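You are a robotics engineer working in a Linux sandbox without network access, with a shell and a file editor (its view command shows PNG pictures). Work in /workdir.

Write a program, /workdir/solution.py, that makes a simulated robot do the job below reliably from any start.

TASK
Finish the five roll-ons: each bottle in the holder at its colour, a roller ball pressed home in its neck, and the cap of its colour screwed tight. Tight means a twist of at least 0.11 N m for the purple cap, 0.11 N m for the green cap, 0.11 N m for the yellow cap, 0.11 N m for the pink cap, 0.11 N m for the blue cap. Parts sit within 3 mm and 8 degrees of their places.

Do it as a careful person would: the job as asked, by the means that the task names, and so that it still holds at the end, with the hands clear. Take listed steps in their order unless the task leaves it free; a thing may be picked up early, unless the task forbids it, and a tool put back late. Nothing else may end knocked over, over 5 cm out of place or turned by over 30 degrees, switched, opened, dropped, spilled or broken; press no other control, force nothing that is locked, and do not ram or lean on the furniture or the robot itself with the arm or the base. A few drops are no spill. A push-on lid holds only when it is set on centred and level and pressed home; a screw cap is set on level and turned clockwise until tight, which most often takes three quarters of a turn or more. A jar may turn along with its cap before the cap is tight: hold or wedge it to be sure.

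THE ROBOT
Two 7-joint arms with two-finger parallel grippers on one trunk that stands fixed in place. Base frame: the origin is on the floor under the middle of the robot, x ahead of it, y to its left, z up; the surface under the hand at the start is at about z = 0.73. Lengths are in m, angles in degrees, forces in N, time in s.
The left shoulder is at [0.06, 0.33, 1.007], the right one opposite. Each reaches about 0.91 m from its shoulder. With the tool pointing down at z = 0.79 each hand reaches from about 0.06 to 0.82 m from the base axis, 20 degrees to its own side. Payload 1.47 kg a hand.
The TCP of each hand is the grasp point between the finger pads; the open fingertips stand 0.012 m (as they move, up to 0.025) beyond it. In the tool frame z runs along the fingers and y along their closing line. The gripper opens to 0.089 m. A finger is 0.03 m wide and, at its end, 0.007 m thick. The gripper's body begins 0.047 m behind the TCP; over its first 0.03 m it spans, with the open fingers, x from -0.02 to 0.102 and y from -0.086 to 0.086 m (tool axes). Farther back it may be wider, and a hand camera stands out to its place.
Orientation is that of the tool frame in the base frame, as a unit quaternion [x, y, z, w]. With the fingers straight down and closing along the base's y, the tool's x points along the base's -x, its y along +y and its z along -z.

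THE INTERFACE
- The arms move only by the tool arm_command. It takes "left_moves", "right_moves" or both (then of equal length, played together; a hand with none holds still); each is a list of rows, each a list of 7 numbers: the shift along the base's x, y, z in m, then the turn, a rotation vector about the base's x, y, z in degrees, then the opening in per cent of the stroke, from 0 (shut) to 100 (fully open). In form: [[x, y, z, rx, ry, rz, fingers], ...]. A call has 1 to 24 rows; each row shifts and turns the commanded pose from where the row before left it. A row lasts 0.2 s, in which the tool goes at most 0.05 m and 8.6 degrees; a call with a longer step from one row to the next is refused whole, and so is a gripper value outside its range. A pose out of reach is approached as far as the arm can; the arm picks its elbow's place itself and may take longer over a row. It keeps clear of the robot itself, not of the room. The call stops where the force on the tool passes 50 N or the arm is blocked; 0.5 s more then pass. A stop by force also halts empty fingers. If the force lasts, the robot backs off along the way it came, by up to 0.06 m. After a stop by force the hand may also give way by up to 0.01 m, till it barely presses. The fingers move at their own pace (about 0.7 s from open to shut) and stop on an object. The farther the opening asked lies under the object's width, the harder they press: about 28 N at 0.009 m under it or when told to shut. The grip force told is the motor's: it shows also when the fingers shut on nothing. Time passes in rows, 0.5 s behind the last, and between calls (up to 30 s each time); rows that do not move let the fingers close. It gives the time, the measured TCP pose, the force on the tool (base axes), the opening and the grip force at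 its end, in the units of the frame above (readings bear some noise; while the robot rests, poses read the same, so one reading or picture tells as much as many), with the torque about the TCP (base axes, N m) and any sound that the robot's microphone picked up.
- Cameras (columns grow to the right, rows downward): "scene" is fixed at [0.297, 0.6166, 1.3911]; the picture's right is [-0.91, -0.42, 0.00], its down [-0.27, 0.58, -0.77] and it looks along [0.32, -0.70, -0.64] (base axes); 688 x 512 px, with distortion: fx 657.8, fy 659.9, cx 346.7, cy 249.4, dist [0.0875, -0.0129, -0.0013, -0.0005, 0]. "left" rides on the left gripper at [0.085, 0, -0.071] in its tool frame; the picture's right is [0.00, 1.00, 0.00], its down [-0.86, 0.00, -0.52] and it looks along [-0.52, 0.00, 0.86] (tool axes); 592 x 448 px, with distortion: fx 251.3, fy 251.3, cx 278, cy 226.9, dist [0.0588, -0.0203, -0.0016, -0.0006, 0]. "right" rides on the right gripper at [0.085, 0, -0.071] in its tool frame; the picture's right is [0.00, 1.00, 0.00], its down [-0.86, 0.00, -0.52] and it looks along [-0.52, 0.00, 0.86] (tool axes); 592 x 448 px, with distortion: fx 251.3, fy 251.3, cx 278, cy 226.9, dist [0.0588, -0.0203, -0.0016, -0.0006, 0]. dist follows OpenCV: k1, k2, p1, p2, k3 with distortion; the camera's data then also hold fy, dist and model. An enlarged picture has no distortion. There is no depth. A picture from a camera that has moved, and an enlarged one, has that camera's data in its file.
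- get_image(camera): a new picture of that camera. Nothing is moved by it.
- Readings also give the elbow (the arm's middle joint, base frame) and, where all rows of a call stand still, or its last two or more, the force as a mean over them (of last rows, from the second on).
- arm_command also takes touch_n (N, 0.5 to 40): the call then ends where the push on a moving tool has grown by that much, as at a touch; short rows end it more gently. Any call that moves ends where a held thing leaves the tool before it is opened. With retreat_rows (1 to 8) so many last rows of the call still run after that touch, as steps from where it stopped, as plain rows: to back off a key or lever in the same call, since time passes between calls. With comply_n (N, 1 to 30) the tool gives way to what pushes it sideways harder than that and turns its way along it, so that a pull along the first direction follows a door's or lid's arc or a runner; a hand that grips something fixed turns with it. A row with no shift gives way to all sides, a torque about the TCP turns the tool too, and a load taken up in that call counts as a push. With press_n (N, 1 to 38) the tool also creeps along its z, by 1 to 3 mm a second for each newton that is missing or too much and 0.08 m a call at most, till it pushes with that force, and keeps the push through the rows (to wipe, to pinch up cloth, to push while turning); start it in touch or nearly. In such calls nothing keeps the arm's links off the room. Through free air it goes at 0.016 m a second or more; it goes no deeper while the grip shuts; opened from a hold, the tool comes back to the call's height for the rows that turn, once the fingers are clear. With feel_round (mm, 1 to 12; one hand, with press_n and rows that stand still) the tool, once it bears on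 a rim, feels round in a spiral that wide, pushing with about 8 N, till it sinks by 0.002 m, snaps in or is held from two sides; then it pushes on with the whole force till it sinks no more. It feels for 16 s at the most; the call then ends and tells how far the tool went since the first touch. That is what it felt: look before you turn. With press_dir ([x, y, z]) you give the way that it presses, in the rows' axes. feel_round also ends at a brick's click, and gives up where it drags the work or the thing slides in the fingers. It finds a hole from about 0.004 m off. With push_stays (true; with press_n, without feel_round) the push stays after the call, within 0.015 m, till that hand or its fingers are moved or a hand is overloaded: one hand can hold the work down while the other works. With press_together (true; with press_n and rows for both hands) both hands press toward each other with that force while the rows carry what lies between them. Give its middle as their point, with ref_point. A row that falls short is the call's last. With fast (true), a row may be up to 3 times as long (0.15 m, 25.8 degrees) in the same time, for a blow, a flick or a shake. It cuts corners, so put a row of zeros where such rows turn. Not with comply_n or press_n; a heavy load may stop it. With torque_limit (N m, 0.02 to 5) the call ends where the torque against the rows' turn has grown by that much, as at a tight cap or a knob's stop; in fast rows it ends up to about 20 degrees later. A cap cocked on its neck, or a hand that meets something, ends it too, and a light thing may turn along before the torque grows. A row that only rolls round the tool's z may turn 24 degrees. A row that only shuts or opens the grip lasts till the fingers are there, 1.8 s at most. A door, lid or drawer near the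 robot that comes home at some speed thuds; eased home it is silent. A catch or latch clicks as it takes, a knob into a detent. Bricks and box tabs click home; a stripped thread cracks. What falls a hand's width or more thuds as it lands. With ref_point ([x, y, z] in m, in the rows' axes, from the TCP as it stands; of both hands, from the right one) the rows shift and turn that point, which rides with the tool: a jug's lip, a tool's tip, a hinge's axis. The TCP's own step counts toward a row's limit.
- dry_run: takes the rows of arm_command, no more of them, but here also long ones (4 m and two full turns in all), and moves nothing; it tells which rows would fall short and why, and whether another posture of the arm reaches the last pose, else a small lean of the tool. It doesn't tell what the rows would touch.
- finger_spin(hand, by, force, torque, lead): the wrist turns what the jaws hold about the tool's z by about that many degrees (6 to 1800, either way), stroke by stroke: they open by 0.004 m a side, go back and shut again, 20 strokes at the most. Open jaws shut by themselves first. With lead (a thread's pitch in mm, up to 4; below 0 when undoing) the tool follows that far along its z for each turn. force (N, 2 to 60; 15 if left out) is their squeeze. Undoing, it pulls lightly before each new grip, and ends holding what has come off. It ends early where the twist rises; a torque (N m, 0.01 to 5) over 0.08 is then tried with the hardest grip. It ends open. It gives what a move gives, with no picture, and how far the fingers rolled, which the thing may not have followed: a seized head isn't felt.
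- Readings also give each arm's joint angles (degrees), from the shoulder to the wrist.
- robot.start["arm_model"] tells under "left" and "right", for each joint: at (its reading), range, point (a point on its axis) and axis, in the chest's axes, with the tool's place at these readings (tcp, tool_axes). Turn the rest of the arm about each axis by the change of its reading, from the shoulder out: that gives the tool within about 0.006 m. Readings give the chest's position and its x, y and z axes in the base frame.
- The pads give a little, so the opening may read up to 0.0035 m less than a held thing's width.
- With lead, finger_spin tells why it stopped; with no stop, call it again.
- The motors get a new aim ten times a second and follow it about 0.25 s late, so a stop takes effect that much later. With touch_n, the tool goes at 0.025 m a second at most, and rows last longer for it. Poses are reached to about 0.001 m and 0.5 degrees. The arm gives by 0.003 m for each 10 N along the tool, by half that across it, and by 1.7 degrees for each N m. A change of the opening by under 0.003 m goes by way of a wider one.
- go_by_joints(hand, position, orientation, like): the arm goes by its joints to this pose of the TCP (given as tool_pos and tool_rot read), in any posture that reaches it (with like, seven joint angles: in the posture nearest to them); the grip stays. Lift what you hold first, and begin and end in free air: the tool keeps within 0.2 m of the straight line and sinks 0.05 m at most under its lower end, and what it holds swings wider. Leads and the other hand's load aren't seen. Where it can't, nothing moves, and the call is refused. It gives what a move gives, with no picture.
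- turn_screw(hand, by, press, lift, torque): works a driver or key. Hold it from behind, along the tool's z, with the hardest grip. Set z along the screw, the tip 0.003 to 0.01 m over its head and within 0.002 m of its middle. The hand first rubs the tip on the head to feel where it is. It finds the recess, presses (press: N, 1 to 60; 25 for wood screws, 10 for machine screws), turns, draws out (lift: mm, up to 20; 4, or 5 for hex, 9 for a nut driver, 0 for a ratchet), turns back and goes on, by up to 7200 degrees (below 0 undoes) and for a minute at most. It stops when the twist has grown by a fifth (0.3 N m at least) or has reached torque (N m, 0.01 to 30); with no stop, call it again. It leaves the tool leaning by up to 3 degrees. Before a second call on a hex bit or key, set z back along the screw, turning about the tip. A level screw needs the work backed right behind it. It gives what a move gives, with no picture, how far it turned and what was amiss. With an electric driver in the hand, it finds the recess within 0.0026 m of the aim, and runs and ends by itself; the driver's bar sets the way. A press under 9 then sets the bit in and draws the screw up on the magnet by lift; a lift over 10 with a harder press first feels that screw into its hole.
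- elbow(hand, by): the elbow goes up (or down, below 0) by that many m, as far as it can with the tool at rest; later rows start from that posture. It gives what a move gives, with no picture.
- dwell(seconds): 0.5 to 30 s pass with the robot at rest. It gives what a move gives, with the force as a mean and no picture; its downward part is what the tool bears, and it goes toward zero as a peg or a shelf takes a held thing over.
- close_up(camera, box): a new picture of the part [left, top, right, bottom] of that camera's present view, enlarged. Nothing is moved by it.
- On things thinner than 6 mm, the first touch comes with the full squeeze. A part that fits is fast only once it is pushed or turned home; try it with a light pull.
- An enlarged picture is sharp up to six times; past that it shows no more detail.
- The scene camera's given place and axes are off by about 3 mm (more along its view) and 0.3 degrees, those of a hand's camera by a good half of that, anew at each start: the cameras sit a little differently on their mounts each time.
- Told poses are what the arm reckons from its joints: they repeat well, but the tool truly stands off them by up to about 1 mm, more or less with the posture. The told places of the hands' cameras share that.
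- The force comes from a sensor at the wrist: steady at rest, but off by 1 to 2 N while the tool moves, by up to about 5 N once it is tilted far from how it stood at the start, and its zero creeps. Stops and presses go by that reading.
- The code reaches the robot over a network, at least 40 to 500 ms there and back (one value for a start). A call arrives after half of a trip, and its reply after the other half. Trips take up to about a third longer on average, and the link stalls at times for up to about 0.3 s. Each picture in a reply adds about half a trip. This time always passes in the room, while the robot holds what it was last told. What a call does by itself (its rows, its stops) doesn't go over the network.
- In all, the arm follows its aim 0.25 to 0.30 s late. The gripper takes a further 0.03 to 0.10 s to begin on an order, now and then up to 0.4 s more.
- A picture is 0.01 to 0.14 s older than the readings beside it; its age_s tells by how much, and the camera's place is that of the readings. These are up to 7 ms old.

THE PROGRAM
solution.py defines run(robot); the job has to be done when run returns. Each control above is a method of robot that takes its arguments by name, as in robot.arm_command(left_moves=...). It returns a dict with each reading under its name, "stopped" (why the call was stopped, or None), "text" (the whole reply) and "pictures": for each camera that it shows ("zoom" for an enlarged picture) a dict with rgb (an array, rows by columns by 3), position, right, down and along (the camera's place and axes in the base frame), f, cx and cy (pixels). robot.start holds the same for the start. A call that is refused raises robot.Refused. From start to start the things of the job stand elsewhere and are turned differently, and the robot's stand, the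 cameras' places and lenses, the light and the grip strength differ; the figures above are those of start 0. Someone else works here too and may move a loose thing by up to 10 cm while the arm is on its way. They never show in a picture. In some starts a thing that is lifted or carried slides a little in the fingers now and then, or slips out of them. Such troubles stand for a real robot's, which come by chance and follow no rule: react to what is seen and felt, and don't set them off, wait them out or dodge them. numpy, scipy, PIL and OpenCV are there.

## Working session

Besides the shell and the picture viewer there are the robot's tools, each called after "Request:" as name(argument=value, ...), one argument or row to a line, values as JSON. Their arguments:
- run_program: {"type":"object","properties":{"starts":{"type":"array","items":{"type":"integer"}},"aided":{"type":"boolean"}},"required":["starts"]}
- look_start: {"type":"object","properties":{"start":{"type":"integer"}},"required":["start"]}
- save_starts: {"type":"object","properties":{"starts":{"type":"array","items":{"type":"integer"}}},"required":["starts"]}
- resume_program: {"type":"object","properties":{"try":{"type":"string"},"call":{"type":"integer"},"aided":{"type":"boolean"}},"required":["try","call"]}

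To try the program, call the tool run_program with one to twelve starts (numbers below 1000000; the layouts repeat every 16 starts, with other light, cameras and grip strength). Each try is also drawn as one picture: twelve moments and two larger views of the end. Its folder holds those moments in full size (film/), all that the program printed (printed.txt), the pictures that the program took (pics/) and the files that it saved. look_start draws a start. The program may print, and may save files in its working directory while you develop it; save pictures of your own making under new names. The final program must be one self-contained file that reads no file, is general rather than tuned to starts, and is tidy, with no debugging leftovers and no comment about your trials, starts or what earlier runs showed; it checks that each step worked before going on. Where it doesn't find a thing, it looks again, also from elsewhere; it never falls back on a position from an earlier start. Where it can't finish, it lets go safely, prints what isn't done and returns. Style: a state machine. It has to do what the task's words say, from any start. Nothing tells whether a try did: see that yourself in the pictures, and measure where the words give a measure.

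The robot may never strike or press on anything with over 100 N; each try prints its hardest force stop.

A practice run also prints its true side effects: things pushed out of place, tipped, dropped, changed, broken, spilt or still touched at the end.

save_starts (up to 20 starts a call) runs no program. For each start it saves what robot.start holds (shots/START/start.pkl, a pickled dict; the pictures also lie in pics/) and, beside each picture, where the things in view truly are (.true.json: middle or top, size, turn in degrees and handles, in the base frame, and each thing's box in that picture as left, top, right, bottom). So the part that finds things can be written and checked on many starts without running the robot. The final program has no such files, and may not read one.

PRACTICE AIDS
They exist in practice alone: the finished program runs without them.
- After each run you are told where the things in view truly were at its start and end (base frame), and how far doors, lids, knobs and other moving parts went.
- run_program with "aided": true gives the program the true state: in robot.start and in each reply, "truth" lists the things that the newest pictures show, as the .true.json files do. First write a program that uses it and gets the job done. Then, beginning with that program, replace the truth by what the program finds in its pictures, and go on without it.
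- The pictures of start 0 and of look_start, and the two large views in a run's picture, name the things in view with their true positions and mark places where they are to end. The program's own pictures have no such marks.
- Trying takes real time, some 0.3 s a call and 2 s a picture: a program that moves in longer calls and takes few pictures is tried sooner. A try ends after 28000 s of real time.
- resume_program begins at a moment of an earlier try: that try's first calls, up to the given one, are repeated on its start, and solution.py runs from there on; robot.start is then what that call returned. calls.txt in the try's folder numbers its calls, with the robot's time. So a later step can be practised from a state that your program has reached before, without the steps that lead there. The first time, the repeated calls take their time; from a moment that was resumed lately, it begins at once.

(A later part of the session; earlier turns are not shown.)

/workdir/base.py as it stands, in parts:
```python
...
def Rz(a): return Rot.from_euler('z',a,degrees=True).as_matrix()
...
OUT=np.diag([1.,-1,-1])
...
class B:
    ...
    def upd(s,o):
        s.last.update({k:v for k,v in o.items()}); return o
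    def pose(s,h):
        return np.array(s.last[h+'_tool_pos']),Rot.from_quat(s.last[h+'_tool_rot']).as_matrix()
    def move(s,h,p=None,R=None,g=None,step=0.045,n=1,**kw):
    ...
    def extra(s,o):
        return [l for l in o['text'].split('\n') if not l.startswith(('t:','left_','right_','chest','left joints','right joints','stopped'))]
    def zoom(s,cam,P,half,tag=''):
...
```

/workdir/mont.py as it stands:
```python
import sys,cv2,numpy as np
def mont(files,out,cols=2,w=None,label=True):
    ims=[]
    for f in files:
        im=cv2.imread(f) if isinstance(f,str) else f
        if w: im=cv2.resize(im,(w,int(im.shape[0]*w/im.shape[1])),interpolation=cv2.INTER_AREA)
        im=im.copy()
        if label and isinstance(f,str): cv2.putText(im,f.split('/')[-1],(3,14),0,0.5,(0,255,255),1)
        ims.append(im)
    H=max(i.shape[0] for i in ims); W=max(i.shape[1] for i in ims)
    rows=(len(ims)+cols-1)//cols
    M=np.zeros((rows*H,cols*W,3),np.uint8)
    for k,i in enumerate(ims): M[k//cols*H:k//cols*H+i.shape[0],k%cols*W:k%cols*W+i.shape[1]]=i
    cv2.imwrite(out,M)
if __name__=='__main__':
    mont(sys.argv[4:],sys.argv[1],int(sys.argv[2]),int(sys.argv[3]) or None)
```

```bash
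cd /workdir; cat runs/005*/printed.txt | cut -c1-330; python3 mont.py tmp/a.png 4 350 runs/005*/pics/*zoom.png
```

```text
move right [ 0.35 -0.4   1.  ] err [-0.9 -0.1 -0.9] 0.29  [38.0, -48.6, -38.7, 141.6, -28.1, 80.8, -85.0] F [0.3, 0.2, -0.4] w 0.0888 0.0 t 2.7 []
move left [0.381 0.098 0.9  ] err [-0.1 -0.1 -0.2] 0.33  [39.7, -8.7, -3.7, 138.1, -0.7, 50.9, -96.7] F [0.3, -0.1, 0.1] w 0.0448 0.1 t 4.7 []
move left [0.381 0.098 0.793] err [-0.4  0.7 -0.1] 0.47  [39.2, 5.2, -3.3, 143.9, 0.8, 31.3, -98.0] F [-0.2, -0.1, -0.1] w 0.0448 0.1 t 6.1 []
move left [0.381 0.098 0.793] err [-0.4  0.4  0.2] 0.4  [39.2, 5.1, -3.3, 144.0, 0.7, 31.2, -97.9] F [-0.1, 0.1, -0.1] w 0.03 27.7 t 7.3 []
move left [0.381 0.098 0.88 ] err [0.1 0.1 0.1] 0.28  [38.6, -6.7, -2.8, 139.7, -0.3, 47.3, -97.2] F [0.0, 0.0, -1.0] w 0.03 27.7 t 8.6 []
  truth heldbottle [('bottle holder', [0.626, 0.008, 0.746], -84.0, 0), ('pink bottle', [0.382, 0.098, 0.853], 137.0, 0)]
move left [ 0.6326 -0.0497  0.838 ] err [ 0.5 -0.4 -1.2] 0.12  [42.5, 54.2, -16.5, 58.8, 14.2, 68.9, 33.4] F [0.3, -0.3, -0.7] w 0.03 28.0 t 13.2 []
  truth overpocket [('bottle holder', [0.626, 0.008, 0.746], -84.0, 0), ('pink bottle', [0.633, -0.05, 0.81], -84.0, 1)]
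move left [ 0.6326 -0.0497  0.791 ] err [ 0.5 -0.3 14.2] 0.19 stopped in row 9 (left hand): the force on the tool changed  [42.4, 56.0, -15.8, 60.9, 14.4, 64.9, 33.1] F [-0.2, 0.0, 0.4] w 0.03 27.8 t 16.2 []
move left [ 0.6331 -0.05    0.8052] err [0. 0. 0.] 0.0  [42.4, 56.0, -15.8, 60.8, 14.4, 65.0, 33.1] F [0.1, 0.2, 0.1] w 0.04 0.0 t 17.6 []
move left [ 0.6326 -0.0497  0.9   ] err [-1.1  0.2 -0.6] 0.0  [41.6, 51.4, -16.0, 53.2, 12.7, 76.9, 34.4] F [-0.1, -0.1, -0.3] w 0.04 0.1 t 19.1 []
  truth placed [('bottle holder', [0.626, 0.008, 0.746], -84.0, 0), ('pink bottle', [0.633, -0.049, 0.778], -84.0, 0)]
move left [0.35 0.4  1.  ] err [ 1.  -0.5  0.5] 0.0  [26.7, -42.5, -31.1, 141.9, -21.1, 77.1, 13.5] F [0.1, 0.1, 0.0] w 0.04 0.0 t 23.7 []
move right [ 0.6  -0.15  0.95] err [-0.4 -1.5 -0.4] 0.48  [46.3, 8.2, -27.9, 118.1, 0.4, 34.9, 9.3] F [0.4, 0.2, 0.1] w 0.0268 0.0 t 26.7 []
move right [ 0.7296 -0.1095  0.8105] err [-0.8 -1.6  0.2] 0.44  [34.5, 45.4, -19.5, 87.3, 18.0, 30.2, -1.1] F [0.2, 0.0, -0.4] w 0.0268 0.0 t 29.3 []
  truth ball [('bottle holder', [0.626, 0.008, 0.746], -84.0, 0), ('roller ball', [0.736, -0.067, 0.75], 93.0, 0), ('roller ball', [0.738, -0.108, 0.75], 93.0, 0)]
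move right [ 0.7296 -0.1095  0.775 ] err [-0.5 -1.3  0.6] 0.48  [33.4, 49.1, -17.9, 86.9, 18.9, 26.8, -1.6] F [0.2, 0.4, 0.1] w 0.0268 0.1 t 30.9 []
move right [ 0.7296 -0.1095  0.775 ] err [-0.2 -0.8  1. ] 0.44  [33.5, 49.1, -17.9, 86.8, 18.8, 26.8, -1.6] F [-0.3, 0.1, 1.4] w 0.0148 28.0 t 32.9 []
move right [ 0.7296 -0.1095  0.8805] err [-0.9 -1.3 -0.1] 0.44  [35.2, 39.2, -21.1, 85.5, 14.8, 38.0, 0.8] F [-0.2, 0.2, -0.6] w 0.0148 27.7 t 34.4 []
  truth heldball [('bottle holder', [0.626, 0.008, 0.746], -84.0, 0), ('roller ball', [0.737, -0.109, 0.855], 93.0, 1)]
move right [ 0.6241 -0.0512  0.852 ] err [-0.6 -0.5  0. ] 0.43  [51.5, 29.2, -25.8, 108.1, 11.1, 26.5, 11.6] F [0.1, -0.2, 1.2] w 0.0148 28.1 t 36.4 []
  truth overneck [('bottle holder', [0.626, 0.008, 0.746], -84.0, 0), ('pink bottle', [0.632, -0.05, 0.778], -84.0, 0), ('roller ball', [0.632, -0.05, 0.826], 93.0, 1)]
move right [ 0.6241 -0.0512  0.832 ] err [-0.6 -1.  17. ] 0.47 stopped in row 5 (right hand): the force on the tool changed [51.3, 29.4, -25.6, 108.2, 11.3, 26.1, 11.5] F [-0.3, 0.2, -1.0] w 0.0148 28.0 t 38.6 []
[-0.1, -0.2, -0.9]
  truth touch [('bottle holder', [0.626, 0.008, 0.746], -84.0, 0), ('pink bottle', [0.633, -0.05, 0.779], -84.0, 0), ('roller ball', [0.632, -0.05, 0.824], 93.0, 1)]
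move right [ 0.6235 -0.0522  0.848 ] err [0.5 0.4 1.1] 0.21  [51.3, 29.4, -25.5, 108.3, 11.3, 25.8, 11.5] F [0.1, 0.0, -0.3] w 0.0148 28.1 t 41.2 []
    [ 0.6241 -0.0518  0.8492] [-0.3, -0.1, -0.1] []
move right [ 0.6235 -0.0522  0.847 ] err [0.6 0.5 2.2] 0.38  [51.1, 29.6, -25.5, 107.8, 11.3, 26.6, 11.5] F [-0.8, -0.4, 1.5] w 0.0148 28.4 t 43.5 []
    [ 0.624  -0.0517  0.8492] [-0.4, -0.3, 2.1] []
move right [ 0.6235 -0.0522  0.846 ] err [0.6 0.5 3.2] 0.25  [51.2, 29.6, -25.5, 107.9, 11.3, 26.5, 11.5] F [-1.0, -0.4, 3.7] w 0.0148 28.0 t 45.8 []
    [ 0.6241 -0.0517  0.8492] [-1.1, -0.8, 3.8] []
move right [ 0.6235 -0.0522  0.845 ] err [0.5 0.4 4.2] 0.0  [51.2, 29.5, -25.5, 108.1, 11.3, 26.1, 11.5] F [-0.1, 0.1, 4.6] w 0.0148 27.4 t 48.1 []
    [ 0.624  -0.0518  0.8492] [-0.2, 0.2, 4.3] []
move right [ 0.6235 -0.0522  0.844 ] err [0.9 0.6 5.2] 0.16  [51.1, 29.6, -25.5, 107.9, 11.3, 26.3, 11.5] F [-1.3, -0.8, 6.1] w 0.0148 28.1 t 50.3 []
    [ 0.6244 -0.0515  0.8491] [-1.5, -0.6, 5.9] []
move right [ 0.6235 -0.0522  0.843 ] err [0.8 0.7 6. ] 0.11  [51.1, 29.6, -25.5, 108.0, 11.3, 26.1, 11.5] F [-1.2, -0.7, 7.0] w 0.0148 28.0 t 52.6 []
    [ 0.6243 -0.0515  0.849 ] [-1.2, -0.6, 7.3] []
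move right [ 0.6235 -0.0522  0.842 ] err [0.9 0.7 6.7] 0.2  [51.1, 29.6, -25.4, 108.1, 11.3, 26.0, 11.5] F [-1.6, -0.6, 8.4] w 0.0148 28.0 t 54.9 []
    [ 0.6244 -0.0515  0.8487] [-1.7, -0.6, 8.4] []
move right [ 0.6235 -0.0522  0.841 ] err [0.9 0.7 7.6] 0.2  [51.1, 29.6, -25.4, 108.1, 11.4, 25.9, 11.5] F [-1.6, -0.8, 8.8] w 0.0148 27.9 t 57.2 []
    [ 0.6244 -0.0514  0.8486] [-1.3, -0.6, 8.7] []
move right [ 0.6235 -0.0522  0.84  ] err [0.9 0.6 8.3] 0.2  [51.1, 29.7, -25.4, 108.1, 11.4, 25.9, 11.5] F [-2.4, -1.0, 9.9] w 0.0148 27.9 t 59.4 []
    [ 0.6244 -0.0516  0.8483] [-2.3, -0.7, 9.9] []
  truth pressed [('bottle holder', [0.626, 0.008, 0.746], -84.0, 0), ('pink bottle', [0.633, -0.049, 0.778], -84.0, 0), ('roller ball', [0.633, -0.049, 0.823], 93.0, 1)]
move right [ 0.6235 -0.0522  0.843 ] err [0.9 0.5 5.3] 0.11  [51.1, 29.7, -25.4, 108.0, 11.3, 26.0, 11.5] F [-0.6, 0.0, 6.2] w 0.0148 27.9 t 62.1 []
move right [ 0.6235 -0.0522  0.843 ] err [0.6 0.5 5.2] 0.11  [51.1, 29.6, -25.4, 108.1, 11.2, 25.9, 11.6] F [-0.1, 0.2, -0.2] w 0.0268 0.1 t 63.7 []
move right [ 0.6235 -0.0522  0.873 ] err [-0.2 -0.1  0.7] 0.11  [52.1, 26.9, -26.7, 107.6, 9.5, 29.1, 12.5] F [0.3, 0.5, 0.1] w 0.0268 0.3 t 64.8 []
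  truth released [('bottle holder', [0.626, 0.008, 0.746], -84.0, 0), ('pink bottle', [0.633, -0.049, 0.778], -84.0, 0), ('roller ball', [0.633, -0.05, 0.823], 93.0, 1)]
move right [ 0.6235 -0.0522  0.903 ] err [-0.3 -0.7  0.5] 0.11  [52.8, 24.1, -27.8, 106.2, 7.7, 33.1, 13.4] F [0.0, -0.2, 0.0] w 0.0268 0.1 t 66.2 []
move right [ 0.648 -0.217  0.85 ] err [-0.2  0.7  1.5] 0.28  [31.3, 34.0, -25.3, 92.9, 16.8, 57.0, 0.4] F [0.5, 0.1, 0.1] w 0.0396 0.1 t 68.6 []
move right [ 0.648 -0.217  0.77 ] err [0.4 0.5 0.8] 0.28  [30.6, 41.7, -23.8, 94.9, 21.5, 48.1, -2.5] F [-0.1, 0.0, -0.1] w 0.0396 0.1 t 70.6 []
move right [ 0.648 -0.217  0.77 ] err [0.4 0.6 0.7] 0.34  [30.7, 41.7, -23.9, 94.9, 21.5, 48.1, -2.5] F [-0.1, 0.2, -0.2] w 0.026 28.3 t 72.0 []
move right [ 0.648 -0.217  0.9  ] err [-0.8 -0.1  0.5] 0.43  [32.0, 30.7, -26.8, 89.7, 15.1, 63.5, 1.5] F [0.4, 0.2, -0.6] w 0.0252 27.5 t 73.4 []
  truth heldcap [('bottle holder', [0.626, 0.008, 0.746], -84.0, 0), ('pink cap', [0.647, -0.216, 0.878], 138.0, 0)]
move right [ 0.6326 -0.0497  0.868 ] err [ 2.2 -4.1  5.8] 0.34  [42.4, 40.2, -23.7, 78.6, 16.5, 64.6, 16.8] F [-0.3, -6.2, 6.2] w 0.0252 28.6 t 75.4 []
  truth capover [('bottle holder', [0.626, 0.008, 0.746], -84.0, 0), ('pink bottle', [0.633, -0.047, 0.779], -84.0, 7), ('pink cap', [0.634, -0.052, 0.851], 138.0, 1), ('roller ball', [0.633, -0.039, 0.823], 94.0, 23)]
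move right [ 0.6326 -0.0497  0.826 ] err [ 2.9 -3.3 48.8] 0.47 stopped in row 3 (right hand): the force on the tool changed [42.5, 40.1, -23.6, 78.5, 16.3, 64.5, 17.0] F [-0.6, -2.9, 2.6] w 0.0252 28.0 t 77.2 []
  truth capon [('bottle holder', [0.626, 0.008, 0.746], -84.0, 0), ('pink bottle', [0.633, -0.047, 0.779], -84.0, 6), ('pink cap', [0.635, -0.052, 0.852], 138.0, 1), ('roller ball', [0.633, -0.039, 0.823], 94.0, 22)]
t: 97.5
left_tool_pos: [0.351, 0.3996, 1.0004]
left_tool_rot: [0.999, 0.051, 0.0, -0.001]
left_force: [-0.2, -0.2, -0.3]
left_mean force: [-0.07, -0.13, -0.07]
left_wrist_torque: [0.04, -0.02, 0.0]
left_grip_width: 0.04
left_grip_force: 0.1
left_joint angles: [27.6, -42.8, -31.7, 141.9, -21.6, 77.3, 14.0]
left_elbow: [-0.0749, 0.4312, 1.2521]
right_tool_pos: [0.6386, -0.0454, 0.8742]
right_tool_rot: [0.965, 0.262, 0.0, 0.004]
right_force: [0.1, -0.1, -0.2]
right_mean force: [0.01, 0.15, -0.15]
right_wrist_torque: [0.01, 0.02, 0.0]
right_grip_width: 0.0
right_grip_force: 22.9
right_joint angles: [34.2, 40.0, -11.3, 76.1, 7.6, 64.7, -8.1]
right_elbow: [0.2539, -0.21, 1.1979]
chest position: [0.0001, 0.0, 1.0072]
chest axes: [[1.0, 0.0, 0.0], [0.0, 1.0, 0.0], [0.0, 0.0, 1.0]]
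fingers rolled: 150.0
strokes: 2
stopped: the grip shut on nothing
  truth spun [('bottle holder', [0.626, 0.008, 0.746], -84.0, 0), ('pink bottle', [0.632, -0.05, 0.778], -84.0, 0), ('roller ball', [0.635, -0.049, 0.824], 99.0, 14)]
move right [ 0.6386 -0.0454  0.9542] err [-0.6  0.2  1.1] 0.16  [33.5, 37.2, -11.2, 67.3, 6.5, 76.2, -7.4] F [0.0, 0.2, 0.2] w 0.04 0.1 t 99.3 []
  truth end [('bottle holder', [0.626, 0.008, 0.746], -84.0, 0), ('pink bottle', [0.632, -0.05, 0.778], -84.0, 0), ('roller ball', [0.635, -0.049, 0.824], 99.0, 14)]
```

View /workdir/tmp/a.png

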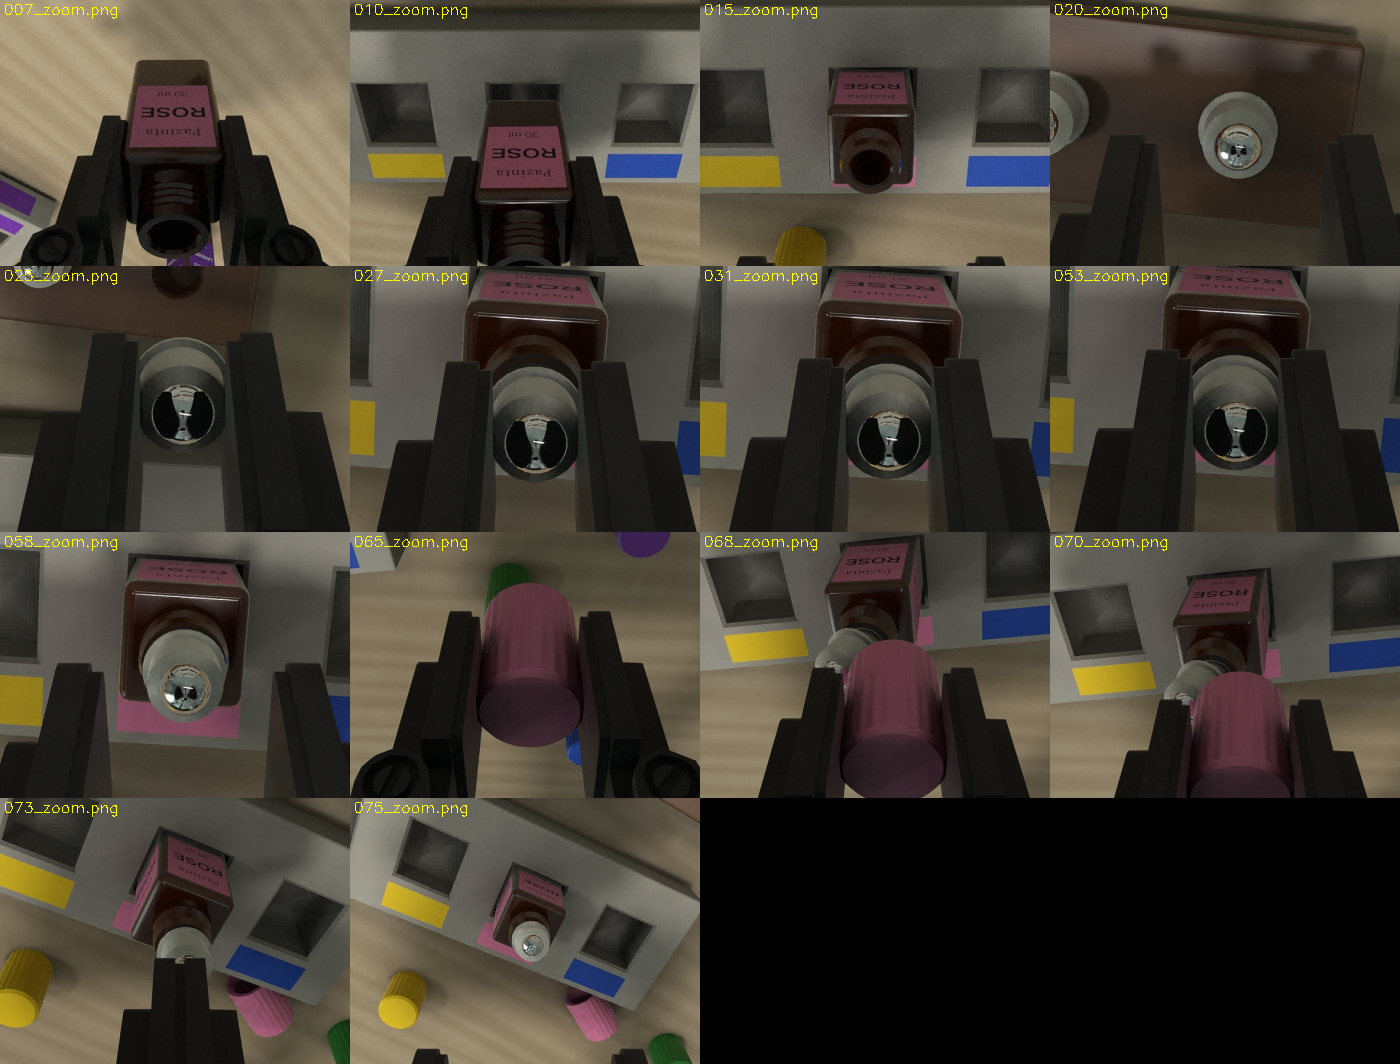

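```bash
cd /workdir; sed -n 20,30p runs/005*/calls.txt; cat base.py > solution.py; cat >> solution.py <<'EOF'
def run(robot):
    b=B(robot)
    try: go(b,robot)
    finally: pickle.dump(b.log,open('log.pkl','wb'))
def go(b,robot):
    H=np.array([0.6265,0.008,0.73]); pk=H+Rz(-84)@[0.058,0,0]
    h='right'; b.g[h]=0
    def tcp(o,R,hh,tip=0.025): return o+hh*Z-tip*R[:,2]
    top=pk+0.084*Z
    for F in [8,12,16,20,25,30]:
        o=b.move(h,n=8,press_n=F,press_dir=[0,0,-1]); print('   ',b.pose(h)[0])
        b.zoom(h,top+0.01*Z,45,'pressed')
    b.move(h,g=30)
    b.move(h,b.cmd[h][0]+0.03*Z)
    b.zoom(h,top+0.01*Z,45,'released')
    b.move(h,b.cmd[h][0]+0.04*Z)
    cap=np.array([0.648,-0.217,0.73]); R=Rz(0)@OUT
    b.move(h,cap+0.18*Z,R,g=45)
    b.move(h,tcp(cap,R,0.015))
    b.move(h,g=0)
    b.move(h,cap+0.17*Z)
    b.move(h,tcp(top,R,0.015+0.04))
    b.move(h,tcp(top,R,0.015+0.022))
    b.zoom(h,top+0.02*Z,70,'capover')
    b.move(h,tcp(top,R,0.015-0.02),step=0.003,touch_n=4)
    b.zoom(h,top+0.0*Z,70,'capon')
    o=b.upd(robot.finger_spin(hand=h,by=720,force=15,torque=0.15,lead=2.5)); print(o['text'])
    b.cmd[h]=b.pose(h); b.g[h]=45
    b.zoom(h,top+0.0*Z,70,'spun')
    b.move(h,b.cmd[h][0]+0.08*Z)
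    b.zoom(h,top+0.0*Z,70,'end')
EOF
```

```text
20 34.7 s close_up
21 36.4 s arm_command
22 36.7 s close_up
23 38.6 s arm_command
24 39.8 s dwell
25 40.1 s close_up
26 41.2 s arm_command
27 42.5 s dwell
28 43.5 s arm_command
29 44.8 s dwell
30 45.8 s arm_command
```

Request:
resume_program(
  try="005_start0",
  call=24,
  aided=true,
)

```text
start 0: the program ran to its end; ended at 127 s after 29 calls; force stops 0; side effects: none; picture: runs/006_start0/film.png
truly, at the start (base frame, m): bottle holder middle [0.626, 0.008, 0.746], turned -84.0 degrees; purple bottle middle [0.512, 0.257, 0.766], turned 12.0 degrees; green bottle middle [0.76, 0.149, 0.766], turned -21.0 degrees; yellow bottle middle [0.611, 0.298, 0.766], turned 4.0 degrees; pink bottle middle [0.381, 0.098, 0.766], turned 137.0 degrees; blue bottle middle [0.721, 0.22, 0.766], turned 87.0 degrees; roller ball middle [0.733, 0.147, 0.738], turned 152.0 degrees; purple cap middle [0.625, -0.272, 0.747], turned 103.0 degrees; roller ball middle [0.791, 0.031, 0.743], turned -69.0 degrees; green cap middle [0.576, -0.205, 0.747], turned 19.0 degrees; roller ball middle [0.796, -0.026, 0.743], turned -120.0 degrees; yellow cap middle [0.537, -0.022, 0.747], turned 162.0 degrees; roller ball middle [0.736, -0.067, 0.75], turned 93.0 degrees; pink cap middle [0.648, -0.217, 0.747], turned 123.0 degrees; roller ball middle [0.738, -0.108, 0.75], turned 93.0 degrees; blue cap middle [0.461, -0.255, 0.747], turned 59.0 degrees
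truly, at the end (base frame, m): bottle holder middle [0.626, 0.008, 0.746], turned -84.0 degrees; purple bottle middle [0.512, 0.257, 0.766], turned 12.0 degrees; green bottle middle [0.76, 0.149, 0.766], turned -21.0 degrees; yellow bottle middle [0.611, 0.298, 0.766], turned 4.0 degrees; pink bottle middle [0.632, -0.05, 0.778], turned -86.0 degrees; blue bottle middle [0.721, 0.22, 0.766], turned 87.0 degrees; roller ball middle [0.733, 0.147, 0.738], turned 152.0 degrees; purple cap middle [0.625, -0.272, 0.747], turned 103.0 degrees; roller ball middle [0.791, 0.031, 0.743], turned -69.0 degrees; green cap middle [0.576, -0.205, 0.747], turned 19.0 degrees; roller ball middle [0.796, -0.026, 0.743], turned -120.0 degrees; yellow cap middle [0.537, -0.022, 0.747], turned 162.0 degrees; roller ball middle [0.734, -0.067, 0.75], turned 93.0 degrees; pink cap middle [0.632, -0.05, 0.82], turned 121.0 degrees; blue cap middle [0.461, -0.255, 0.747], turned 59.0 degrees; roller strip middle [0.732, -0.025, 0.738], turned -87.0 degrees
 94.4, 21.3, 47.7, -2.5] F [-4.8, 0.4, 16.9] w 0.026 27.9 t 66.3 []
move right [ 0.648 -0.217  0.9  ] err [ -5.6  -2.4 -24.6] 2.0  [32.6, 32.8, -27.6, 90.7, 16.3, 62.6, 0.6] F [0.6, 0.3, 0.1] w 0.0252 27.9 t 68.5 []
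move right [ 0.6326 -0.0497  0.894 ] err [ -5.5  -2.6 -24.4] 1.89  [41.5, 40.4, -22.2, 78.1, 15.8, 66.4, 17.2] F [0.4, -0.5, 0.2] w 0.0252 27.4 t 70.2 []
move right [ 0.6326 -0.0497  0.876 ] err [ -5.4  -1.6 -24.7] 2.0  [41.3, 41.5, -21.6, 79.2, 16.2, 64.2, 16.9] F [-0.1, 0.1, 0.2] w 0.0252 27.8 t 71.2 []
  truth capover [('bottle holder', [0.626, 0.008, 0.746], -84.0, 0), ('pink cap', [0.629, -0.051, 0.843], 137.0, 1), ('roller ball', [0.632, -0.05, 0.818], 92.0, 0)]
move right [ 0.6326 -0.0497  0.834 ] err [-5.2 -2.   6.4] 1.75 stopped in row 7 (right hand): the force on the tool changed [42.5, 42.4, -23.1, 80.2, 17.8, 62.7, 15.9] F [0.7, 0.2, 0.2] w 0.0252 27.9 t 73.7 []
  truth capon [('bottle holder', [0.626, 0.008, 0.746], -84.0, 0), ('pink bottle', [0.632, -0.05, 0.778], -84.0, 0), ('pink cap', [0.63, -0.051, 0.833], 137.0, 1), ('roller ball', [0.632, -0.05, 0.818], 92.0, 0)]
t: 123.8
left_tool_pos: [0.3512, 0.3996, 1.0007]
left_tool_rot: [0.999, 0.051, 0.0, -0.001]
left_force: [-0.1, -0.1, -0.2]
left_mean force: [0.0, -0.11, -0.12]
left_wrist_torque: [0.01, -0.02, 0.0]
left_grip_width: 0.04
left_grip_force: 0.1
left_joint angles: [27.5, -42.8, -31.7, 141.9, -21.5, 77.3, 14.0]
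left_elbow: [-0.075, 0.4309, 1.252]
right_tool_pos: [0.6343, -0.0509, 0.8372]
right_tool_rot: [1.0, -0.004, -0.017, -0.003]
right_force: [0.0, -0.4, 0.0]
right_mean force: [0.04, -0.23, -0.09]
right_wrist_torque: [0.06, 0.0, -0.01]
right_grip_width: 0.038
right_grip_force: 0.0
right_joint angles: [28.0, 41.7, -3.4, 78.5, 3.8, 61.4, 23.9]
right_elbow: [0.268, -0.2229, 1.1911]
chest position: [0.0001, 0.0, 1.0069]
chest axes: [[1.0, 0.0, 0.0], [0.0, 1.0, 0.0], [0.0, 0.0, 1.0]]
fingers rolled: 720.0
strokes: 6
  truth spun [('bottle holder', [0.626, 0.008, 0.746], -84.0, 0), ('pink bottle', [0.632, -0.05, 0.778], -86.0, 0), ('pink cap', [0.632, -0.05, 0.82], 121.0, 0), ('roller ball', [0.632, -0.05, 0.818], 90.0, 0)]
move right [ 0.6343 -0.0509  0.9172] err [-0.1  0.   0.1] 0.28  [27.8, 38.0, -3.4, 71.2, 3.3, 72.7, 24.4] F [0.1, 0.4, -0.3] w 0.04 0.1 t 126.0 []
  truth end [('bottle holder', [0.626, 0.008, 0.746], -84.0, 0), ('pink bottle', [0.632, -0.05, 0.778], -86.0, 0), ('pink cap', [0.632, -0.05, 0.82], 121.0, 0), ('roller ball', [0.632, -0.05, 0.818], 90.0, 0)]
```

```bash
cd /workdir; cat runs/006*/printed.txt | cut -c1-330; python3 mont.py tmp/a.png 4 350 runs/006*/pics/*zoom.png
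```

```text
move right [ 0.6237 -0.0521  0.8497] err [ 0.8  0.4 -0.9] 0.12  [51.1, 29.6, -25.4, 108.1, 11.4, 25.8, 11.5] F [-2.5, -1.3, 8.1] w 0.0148 27.7 t 42.2 []
    [ 0.6245 -0.0517  0.8488]
  truth pressed [('bottle holder', [0.626, 0.008, 0.746], -84.0, 0), ('pink bottle', [0.633, -0.049, 0.778], -84.0, 1), ('roller ball', [0.633, -0.049, 0.823], 93.0, 1)]
move right [ 0.6245 -0.0517  0.8488] err [ 1.2  0.5 -1. ] 0.28  [51.0, 29.8, -25.3, 108.1, 11.5, 25.4, 11.4] F [-3.5, -1.9, 11.6] w 0.0148 27.9 t 45.1 []
    [ 0.6257 -0.0512  0.8478]
  truth pressed [('bottle holder', [0.626, 0.008, 0.746], -84.0, 0), ('pink bottle', [0.633, -0.049, 0.778], -84.0, 1), ('roller ball', [0.634, -0.049, 0.822], 93.0, 2)]
move right [ 0.6257 -0.0512  0.8478] err [ 0.5 -0.1 -4.1] 0.34  [50.8, 30.3, -25.0, 108.3, 11.7, 24.5, 11.3] F [-4.4, -2.5, 16.1] w 0.0148 27.7 t 47.9 ['heard: snap']
    [ 0.6262 -0.0513  0.8437]
  truth pressed [('bottle holder', [0.626, 0.008, 0.746], -84.0, 0), ('pink bottle', [0.633, -0.049, 0.778], -84.0, 2), ('roller ball', [0.635, -0.049, 0.818], 93.0, 2)]
move right [ 0.6262 -0.0513  0.8437] err [1.5 0.4 0.1] 0.39  [50.6, 30.4, -24.8, 108.2, 11.9, 24.0, 11.2] F [-4.6, -2.4, 20.4] w 0.0148 27.7 t 50.7 []
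    [ 0.6277 -0.0509  0.8438]
  truth pressed [('bottle holder', [0.626, 0.008, 0.746], -84.0, 0), ('pink bottle', [0.634, -0.049, 0.779], -84.0, 4), ('roller ball', [0.637, -0.049, 0.819], 92.0, 4)]
move right [ 0.6277 -0.0509  0.8438] err [ 1.2  0.2 -3.1] 0.25  [50.4, 30.9, -24.7, 108.2, 12.1, 23.1, 11.2] F [-4.5, -2.8, 25.0] w 0.0148 28.3 t 53.5 []
    [ 0.6289 -0.0507  0.8407]
  truth pressed [('bottle holder', [0.626, 0.008, 0.746], -84.0, 0), ('pink bottle', [0.634, -0.049, 0.779], -84.0, 4), ('roller ball', [0.637, -0.049, 0.819], 92.0, 5)]
move right [ 0.6289 -0.0507  0.8407] err [0.4 0.1 0. ] 0.27  [50.3, 30.9, -24.5, 108.4, 12.2, 22.8, 11.1] F [-5.2, -3.2, 28.8] w 0.0148 27.6 t 56.3 []
    [ 0.6293 -0.0506  0.8407]
  truth pressed [('bottle holder', [0.626, 0.008, 0.746], -84.0, 0), ('pink bottle', [0.634, -0.049, 0.779], -84.0, 5), ('roller ball', [0.638, -0.048, 0.819], 92.0, 5)]
move right [ 0.6293 -0.0506  0.8407] err [ 0.6 -0.1 -0.7] 0.2  [50.2, 30.9, -24.4, 108.3, 12.0, 22.9, 11.3] F [0.2, 0.0, 0.2] w 0.0268 0.1 t 58.5 []
move right [ 0.6293 -0.0506  0.8707] err [ -5.8  -1.6 -24.7] 1.53  [50.8, 29.6, -25.1, 108.4, 11.1, 25.5, 11.8] F [0.1, 0.0, 0.1] w 0.0268 0.0 t 59.5 []
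  truth released [('bottle holder', [0.626, 0.008, 0.746], -84.0, 0), ('pink bottle', [0.632, -0.049, 0.778], -84.0, 0), ('roller ball', [0.632, -0.049, 0.818], 92.0, 0)]
move right [ 0.6293 -0.0506  0.9107] err [ -6.1  -1.8 -25.1] 1.53  [52.2, 25.7, -26.9, 107.2, 8.6, 30.6, 13.2] F [-0.3, 0.3, 0.3] w 0.0268 0.1 t 60.9 []
move right [ 0.648 -0.217  0.91 ] err [ -5.1  -0.9 -24.7] 2.05  [31.5, 32.0, -26.2, 89.8, 15.0, 63.7, 1.2] F [0.5, -0.3, -0.2] w 0.0396 0.0 t 63.3 []
move right [ 0.648 -0.217  0.77 ] err [ -3.5  -0.5 -16. ] 1.49  [29.8, 43.6, -22.8, 94.3, 21.2, 47.9, -2.5] F [-4.7, -0.1, 14.6] w 0.0408 2.0 t 64.9 []
move right [ 0.648 -0.217  0.77 ] err [ -2.7   0.  -14.8] 1.2  [29.8, 43.4, -22.7, 94.4, 21.3, 47.7, -2.5] F [-4.8, 0.4, 16.9] w 0.026 27.9 t 66.3 []
move right [ 0.648 -0.217  0.9  ] err [ -5.6  -2.4 -24.6] 2.0  [32.6, 32.8, -27.6, 90.7, 16.3, 62.6, 0.6] F [0.6, 0.3, 0.1] w 0.0252 27.9 t 68.5 []
move right [ 0.6326 -0.0497  0.894 ] err [ -5.5  -2.6 -24.4] 1.89  [41.5, 40.4, -22.2, 78.1, 15.8, 66.4, 17.2] F [0.4, -0.5, 0.2] w 0.0252 27.4 t 70.2 []
move right [ 0.6326 -0.0497  0.876 ] err [ -5.4  -1.6 -24.7] 2.0  [41.3, 41.5, -21.6, 79.2, 16.2, 64.2, 16.9] F [-0.1, 0.1, 0.2] w 0.0252 27.8 t 71.2 []
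  truth capover [('bottle holder', [0.626, 0.008, 0.746], -84.0, 0), ('pink cap', [0.629, -0.051, 0.843], 137.0, 1), ('roller ball', [0.632, -0.05, 0.818], 92.0, 0)]
move right [ 0.6326 -0.0497  0.834 ] err [-5.2 -2.   6.4] 1.75 stopped in row 7 (right hand): the force on the tool changed [42.5, 42.4, -23.1, 80.2, 17.8, 62.7, 15.9] F [0.7, 0.2, 0.2] w 0.0252 27.9 t 73.7 []
  truth capon [('bottle holder', [0.626, 0.008, 0.746], -84.0, 0), ('pink bottle', [0.632, -0.05, 0.778], -84.0, 0), ('pink cap', [0.63, -0.051, 0.833], 137.0, 1), ('roller ball', [0.632, -0.05, 0.818], 92.0, 0)]
t: 123.8
left_tool_pos: [0.3512, 0.3996, 1.0007]
left_tool_rot: [0.999, 0.051, 0.0, -0.001]
left_force: [-0.1, -0.1, -0.2]
left_mean force: [0.0, -0.11, -0.12]
left_wrist_torque: [0.01, -0.02, 0.0]
left_grip_width: 0.04
left_grip_force: 0.1
left_joint angles: [27.5, -42.8, -31.7, 141.9, -21.5, 77.3, 14.0]
left_elbow: [-0.075, 0.4309, 1.252]
right_tool_pos: [0.6343, -0.0509, 0.8372]
right_tool_rot: [1.0, -0.004, -0.017, -0.003]
right_force: [0.0, -0.4, 0.0]
right_mean force: [0.04, -0.23, -0.09]
right_wrist_torque: [0.06, 0.0, -0.01]
right_grip_width: 0.038
right_grip_force: 0.0
right_joint angles: [28.0, 41.7, -3.4, 78.5, 3.8, 61.4, 23.9]
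right_elbow: [0.268, -0.2229, 1.1911]
chest position: [0.0001, 0.0, 1.0069]
chest axes: [[1.0, 0.0, 0.0], [0.0, 1.0, 0.0], [0.0, 0.0, 1.0]]
fingers rolled: 720.0
strokes: 6
  truth spun [('bottle holder', [0.626, 0.008, 0.746], -84.0, 0), ('pink bottle', [0.632, -0.05, 0.778], -86.0, 0), ('pink cap', [0.632, -0.05, 0.82], 121.0, 0), ('roller ball', [0.632, -0.05, 0.818], 90.0, 0)]
move right [ 0.6343 -0.0509  0.9172] err [-0.1  0.   0.1] 0.28  [27.8, 38.0, -3.4, 71.2, 3.3, 72.7, 24.4] F [0.1, 0.4, -0.3] w 0.04 0.1 t 126.0 []
  truth end [('bottle holder', [0.626, 0.008, 0.746], -84.0, 0), ('pink bottle', [0.632, -0.05, 0.778], -86.0, 0), ('pink cap', [0.632, -0.05, 0.82], 121.0, 0), ('roller ball', [0.632, -0.05, 0.818], 90.0, 0)]
```

View /workdir/tmp/a.png

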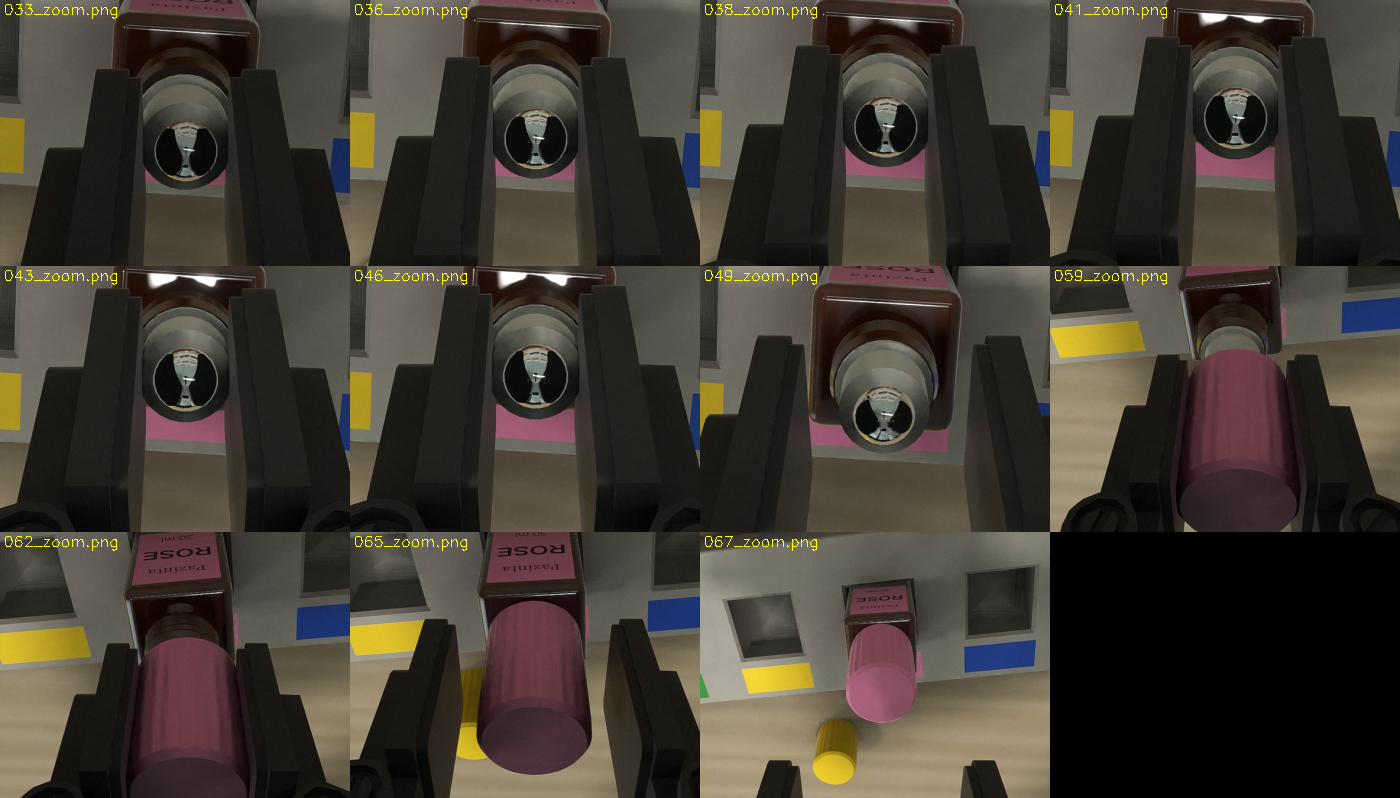

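```bash
cd /workdir; tail -9 runs/006*/calls.txt; cat base.py > solution.py; cat >> solution.py <<'EOF'
def run(robot):
    b=B(robot)
    try: go(b,robot)
    finally: pickle.dump(b.log,open('log.pkl','wb'))
def go(b,robot):
    H=np.array([0.6265,0.008,0.73]); pk=H+Rz(-84)@[0.058,0,0]
    h='right'; b.g[h]=43
    top=pk+0.084*Z
    for k in range(3):
        o=b.upd(robot.finger_spin(hand=h,by=360,force=15,torque=0.15,lead=2.5)); print(b.extra(o),o['stopped'],b.pose(h)[0],o['t'],o['right_joint angles'])
        b.zoom(h,top+0.0*Z,70,'spun')
        if o['stopped']: break
    b.cmd[h]=b.pose(h)
    b.move(h,g=0)
    for k in range(10):
        b.move(h,None,Rz(-3)@b.cmd[h][1]); print('   tq',b.last['right_wrist_torque'],Rot.from_matrix(b.pose(h)[1]).as_euler('xyz',degrees=True)[2])
        if k%3==0: b.zoom(h,top+0.0*Z,70,'twist')
EOF
```

```text
45 70.2 s arm_command
46 71.2 s arm_command
47 71.4 s close_up
48 73.7 s arm_command
49 73.9 s close_up
50 123.8 s finger_spin
51 124.1 s close_up
52 126.0 s arm_command
53 126.3 s close_up
```

Request:
resume_program(
  try="006_start0",
  call=51,
  aided=true,
)

```text
start 0: the program ran to its end; ended at 155 s after 17 calls; force stops 0; side effects: cap pink is still touched; picture: runs/007_start0/film.png
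truly, at the start (base frame, m): bottle holder middle [0.626, 0.008, 0.746], turned -84.0 degrees; purple bottle middle [0.512, 0.257, 0.766], turned 12.0 degrees; green bottle middle [0.76, 0.149, 0.766], turned -21.0 degrees; yellow bottle middle [0.611, 0.298, 0.766], turned 4.0 degrees; pink bottle middle [0.381, 0.098, 0.766], turned 137.0 degrees; blue bottle middle [0.721, 0.22, 0.766], turned 87.0 degrees; roller ball middle [0.733, 0.147, 0.738], turned 152.0 degrees; purple cap middle [0.625, -0.272, 0.747], turned 103.0 degrees; roller ball middle [0.791, 0.031, 0.743], turned -69.0 degrees; green cap middle [0.576, -0.205, 0.747], turned 19.0 degrees; roller ball middle [0.796, -0.026, 0.743], turned -120.0 degrees; yellow cap middle [0.537, -0.022, 0.747], turned 162.0 degrees; roller ball middle [0.736, -0.067, 0.75], turned 93.0 degrees; pink cap middle [0.648, -0.217, 0.747], turned 123.0 degrees; roller ball middle [0.738, -0.108, 0.75], turned 93.0 degrees; blue cap middle [0.461, -0.255, 0.747], turned 59.0 degrees
truly, at the end (base frame, m): bottle holder middle [0.626, 0.008, 0.746], turned -84.0 degrees; purple bottle middle [0.512, 0.257, 0.766], turned 12.0 degrees; green bottle middle [0.76, 0.149, 0.766], turned -21.0 degrees; yellow bottle middle [0.611, 0.298, 0.766], turned 4.0 degrees; pink bottle middle [0.633, -0.05, 0.779], turned -86.0 degrees; blue bottle middle [0.721, 0.22, 0.766], turned 87.0 degrees; roller ball middle [0.733, 0.147, 0.738], turned 152.0 degrees; roller ball middle [0.791, 0.031, 0.743], turned -69.0 degrees; roller ball middle [0.796, -0.026, 0.743], turned -120.0 degrees; yellow cap middle [0.537, -0.022, 0.747], turned 162.0 degrees; roller ball middle [0.734, -0.067, 0.75], turned 93.0 degrees; pink cap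 middle [0.635, -0.049, 0.819], turned -37.0 degrees; roller strip middle [0.732, -0.025, 0.738], turned -87.0 degrees; leaflet middle [0.926, 0.007, 0.863], turned -90.0 degrees; mallet stick middle [0.695, 0.485, 0.809], turned 90.0 degrees; mallet head middle [0.675, 0.41, 0.741], turned 90.0 degrees
.634, -0.05, 0.819], -37.0, 2), ('roller ball', [0.634, -0.05, 0.819], 90.0, 2)]
move right [ 0.6353 -0.0506  0.8372] err [-0.5  0.3  0.1] 1.1  [38.3, 43.6, -18.1, 77.2, 14.6, 63.3, 105.5] F [-1.4, -0.5, 0.1] w 0.0256 27.9 t 145.2 []
   tq [0.04, -0.1, 0.36] -87.56709168704994
move right [ 0.6353 -0.0506  0.8372] err [-0.6  0.   0. ] 1.01  [38.6, 43.6, -18.6, 77.3, 15.1, 63.3, 108.2] F [-1.2, -0.5, -0.2] w 0.0256 27.9 t 146.3 []
   tq [-0.01, -0.06, 0.32] -90.64668422900506
move right [ 0.6353 -0.0506  0.8372] err [-0.3  0.5  0.1] 0.68  [38.9, 43.9, -19.1, 77.0, 15.6, 63.6, 111.3] F [-0.7, -0.1, 0.0] w 0.026 27.7 t 147.3 []
   tq [0.11, -0.08, 0.27] -93.9679065720196
  truth twist [('bottle holder', [0.626, 0.008, 0.746], -84.0, 0), ('pink bottle', [0.633, -0.05, 0.779], -86.0, 2), ('pink cap', [0.634, -0.049, 0.819], -37.0, 2), ('roller ball', [0.634, -0.049, 0.819], 90.0, 2)]
move right [ 0.6353 -0.0506  0.8372] err [-0.3  0.5  0.1] 0.86  [39.2, 43.7, -19.5, 77.4, 16.2, 63.3, 113.8] F [-0.6, -0.5, 0.2] w 0.026 28.2 t 148.7 []
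   tq [0.04, -0.03, 0.23] -96.80833996463672
move right [ 0.6353 -0.0506  0.8372] err [-0.3  1.3  0.3] 0.7  [39.6, 43.9, -20.1, 77.3, 16.6, 63.4, 116.8] F [-0.3, 0.0, 0.0] w 0.026 28.0 t 149.7 []
   tq [0.01, -0.1, 0.21] -99.97639870771673
move right [ 0.6353 -0.0506  0.8372] err [0.  0.5 0.1] 0.44  [39.8, 44.0, -20.6, 77.2, 17.1, 63.6, 119.6] F [-0.9, -0.8, 0.0] w 0.0256 27.5 t 150.7 []
   tq [0.0, -0.07, 0.14] -103.23065432415353
  truth twist [('bottle holder', [0.626, 0.008, 0.746], -84.0, 0), ('pink bottle', [0.633, -0.05, 0.779], -86.0, 2), ('pink cap', [0.635, -0.049, 0.819], -36.0, 2), ('roller ball', [0.635, -0.049, 0.819], 91.0, 2)]
move right [ 0.6353 -0.0506  0.8372] err [0.5 0.9 0.1] 0.38  [39.9, 44.2, -21.0, 76.9, 17.8, 63.8, 122.2] F [1.2, 0.1, 0.1] w 0.0256 27.5 t 152.1 []
   tq [0.05, -0.06, 0.12] -106.25831703926302
move right [ 0.6353 -0.0506  0.8372] err [0.3 1.  0.1] 0.75  [40.3, 44.0, -21.5, 77.4, 18.2, 63.4, 124.7] F [-0.2, -0.4, 0.2] w 0.0252 28.1 t 153.1 []
   tq [0.03, -0.06, 0.22] -108.8974959597558
move right [ 0.6353 -0.0506  0.8372] err [0.3 1.  0.1] 0.67  [40.7, 44.0, -22.0, 77.6, 18.6, 63.2, 127.5] F [-0.5, -0.1, -0.4] w 0.0252 28.2 t 154.2 []
   tq [-0.04, -0.07, 0.26] -112.01611684477666
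  truth twist [('bottle holder', [0.626, 0.008, 0.746], -84.0, 0), ('pink bottle', [0.633, -0.05, 0.779], -86.0, 2), ('pink cap', [0.635, -0.049, 0.819], -37.0, 2), ('roller ball', [0.635, -0.049, 0.819], 90.0, 2)]
```

```bash
cd /workdir; cat runs/007*/printed.txt | cut -c1-330
```

```text
['fingers rolled: 106.0', 'strokes: 3'] the twist at the wrist rose to the torque asked for [ 0.6353 -0.0506  0.8372] 141.2 [37.6, 43.9, -17.2, 76.6, 13.8, 63.8, 100.9]
  truth spun [('bottle holder', [0.626, 0.008, 0.746], -84.0, 0), ('pink bottle', [0.632, -0.05, 0.778], -83.0, 0), ('pink cap', [0.632, -0.05, 0.818], -34.0, 0), ('roller ball', [0.632, -0.05, 0.818], 93.0, 0)]
move right [ 0.6353 -0.0506  0.8372] err [0.  0.  0.1] 0.0  [37.6, 43.9, -17.2, 76.6, 13.8, 63.8, 100.9] F [0.3, -0.1, 0.2] w 0.0256 28.2 t 142.8 []
move right [ 0.6353 -0.0506  0.8372] err [-0.1  0.1  0.1] 0.57  [37.9, 43.8, -17.6, 76.7, 14.2, 63.8, 103.2] F [-0.1, 0.0, 0.4] w 0.0256 28.6 t 143.8 []
   tq [-0.02, -0.03, 0.16] -85.05324348410062
  truth twist [('bottle holder', [0.626, 0.008, 0.746], -84.0, 0), ('pink bottle', [0.633, -0.05, 0.778], -86.0, 2), ('pink cap', [0.634, -0.05, 0.819], -37.0, 2), ('roller ball', [0.634, -0.05, 0.819], 90.0, 2)]
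move right [ 0.6353 -0.0506  0.8372] err [-0.5  0.3  0.1] 1.1  [38.3, 43.6, -18.1, 77.2, 14.6, 63.3, 105.5] F [-1.4, -0.5, 0.1] w 0.0256 27.9 t 145.2 []
   tq [0.04, -0.1, 0.36] -87.56709168704994
move right [ 0.6353 -0.0506  0.8372] err [-0.6  0.   0. ] 1.01  [38.6, 43.6, -18.6, 77.3, 15.1, 63.3, 108.2] F [-1.2, -0.5, -0.2] w 0.0256 27.9 t 146.3 []
   tq [-0.01, -0.06, 0.32] -90.64668422900506
move right [ 0.6353 -0.0506  0.8372] err [-0.3  0.5  0.1] 0.68  [38.9, 43.9, -19.1, 77.0, 15.6, 63.6, 111.3] F [-0.7, -0.1, 0.0] w 0.026 27.7 t 147.3 []
   tq [0.11, -0.08, 0.27] -93.9679065720196
  truth twist [('bottle holder', [0.626, 0.008, 0.746], -84.0, 0), ('pink bottle', [0.633, -0.05, 0.779], -86.0, 2), ('pink cap', [0.634, -0.049, 0.819], -37.0, 2), ('roller ball', [0.634, -0.049, 0.819], 90.0, 2)]
move right [ 0.6353 -0.0506  0.8372] err [-0.3  0.5  0.1] 0.86  [39.2, 43.7, -19.5, 77.4, 16.2, 63.3, 113.8] F [-0.6, -0.5, 0.2] w 0.026 28.2 t 148.7 []
   tq [0.04, -0.03, 0.23] -96.80833996463672
move right [ 0.6353 -0.0506  0.8372] err [-0.3  1.3  0.3] 0.7  [39.6, 43.9, -20.1, 77.3, 16.6, 63.4, 116.8] F [-0.3, 0.0, 0.0] w 0.026 28.0 t 149.7 []
   tq [0.01, -0.1, 0.21] -99.97639870771673
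move right [ 0.6353 -0.0506  0.8372] err [0.  0.5 0.1] 0.44  [39.8, 44.0, -20.6, 77.2, 17.1, 63.6, 119.6] F [-0.9, -0.8, 0.0] w 0.0256 27.5 t 150.7 []
   tq [0.0, -0.07, 0.14] -103.23065432415353
  truth twist [('bottle holder', [0.626, 0.008, 0.746], -84.0, 0), ('pink bottle', [0.633, -0.05, 0.779], -86.0, 2), ('pink cap', [0.635, -0.049, 0.819], -36.0, 2), ('roller ball', [0.635, -0.049, 0.819], 91.0, 2)]
move right [ 0.6353 -0.0506  0.8372] err [0.5 0.9 0.1] 0.38  [39.9, 44.2, -21.0, 76.9, 17.8, 63.8, 122.2] F [1.2, 0.1, 0.1] w 0.0256 27.5 t 152.1 []
   tq [0.05, -0.06, 0.12] -106.25831703926302
move right [ 0.6353 -0.0506  0.8372] err [0.3 1.  0.1] 0.75  [40.3, 44.0, -21.5, 77.4, 18.2, 63.4, 124.7] F [-0.2, -0.4, 0.2] w 0.0252 28.1 t 153.1 []
   tq [0.03, -0.06, 0.22] -108.8974959597558
move right [ 0.6353 -0.0506  0.8372] err [0.3 1.  0.1] 0.67  [40.7, 44.0, -22.0, 77.6, 18.6, 63.2, 127.5] F [-0.5, -0.1, -0.4] w 0.0252 28.2 t 154.2 []
   tq [-0.04, -0.07, 0.26] -112.01611684477666
  truth twist [('bottle holder', [0.626, 0.008, 0.746], -84.0, 0), ('pink bottle', [0.633, -0.05, 0.779], -86.0, 2), ('pink cap', [0.635, -0.049, 0.819], -37.0, 2), ('roller ball', [0.635, -0.049, 0.819], 90.0, 2)]
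```

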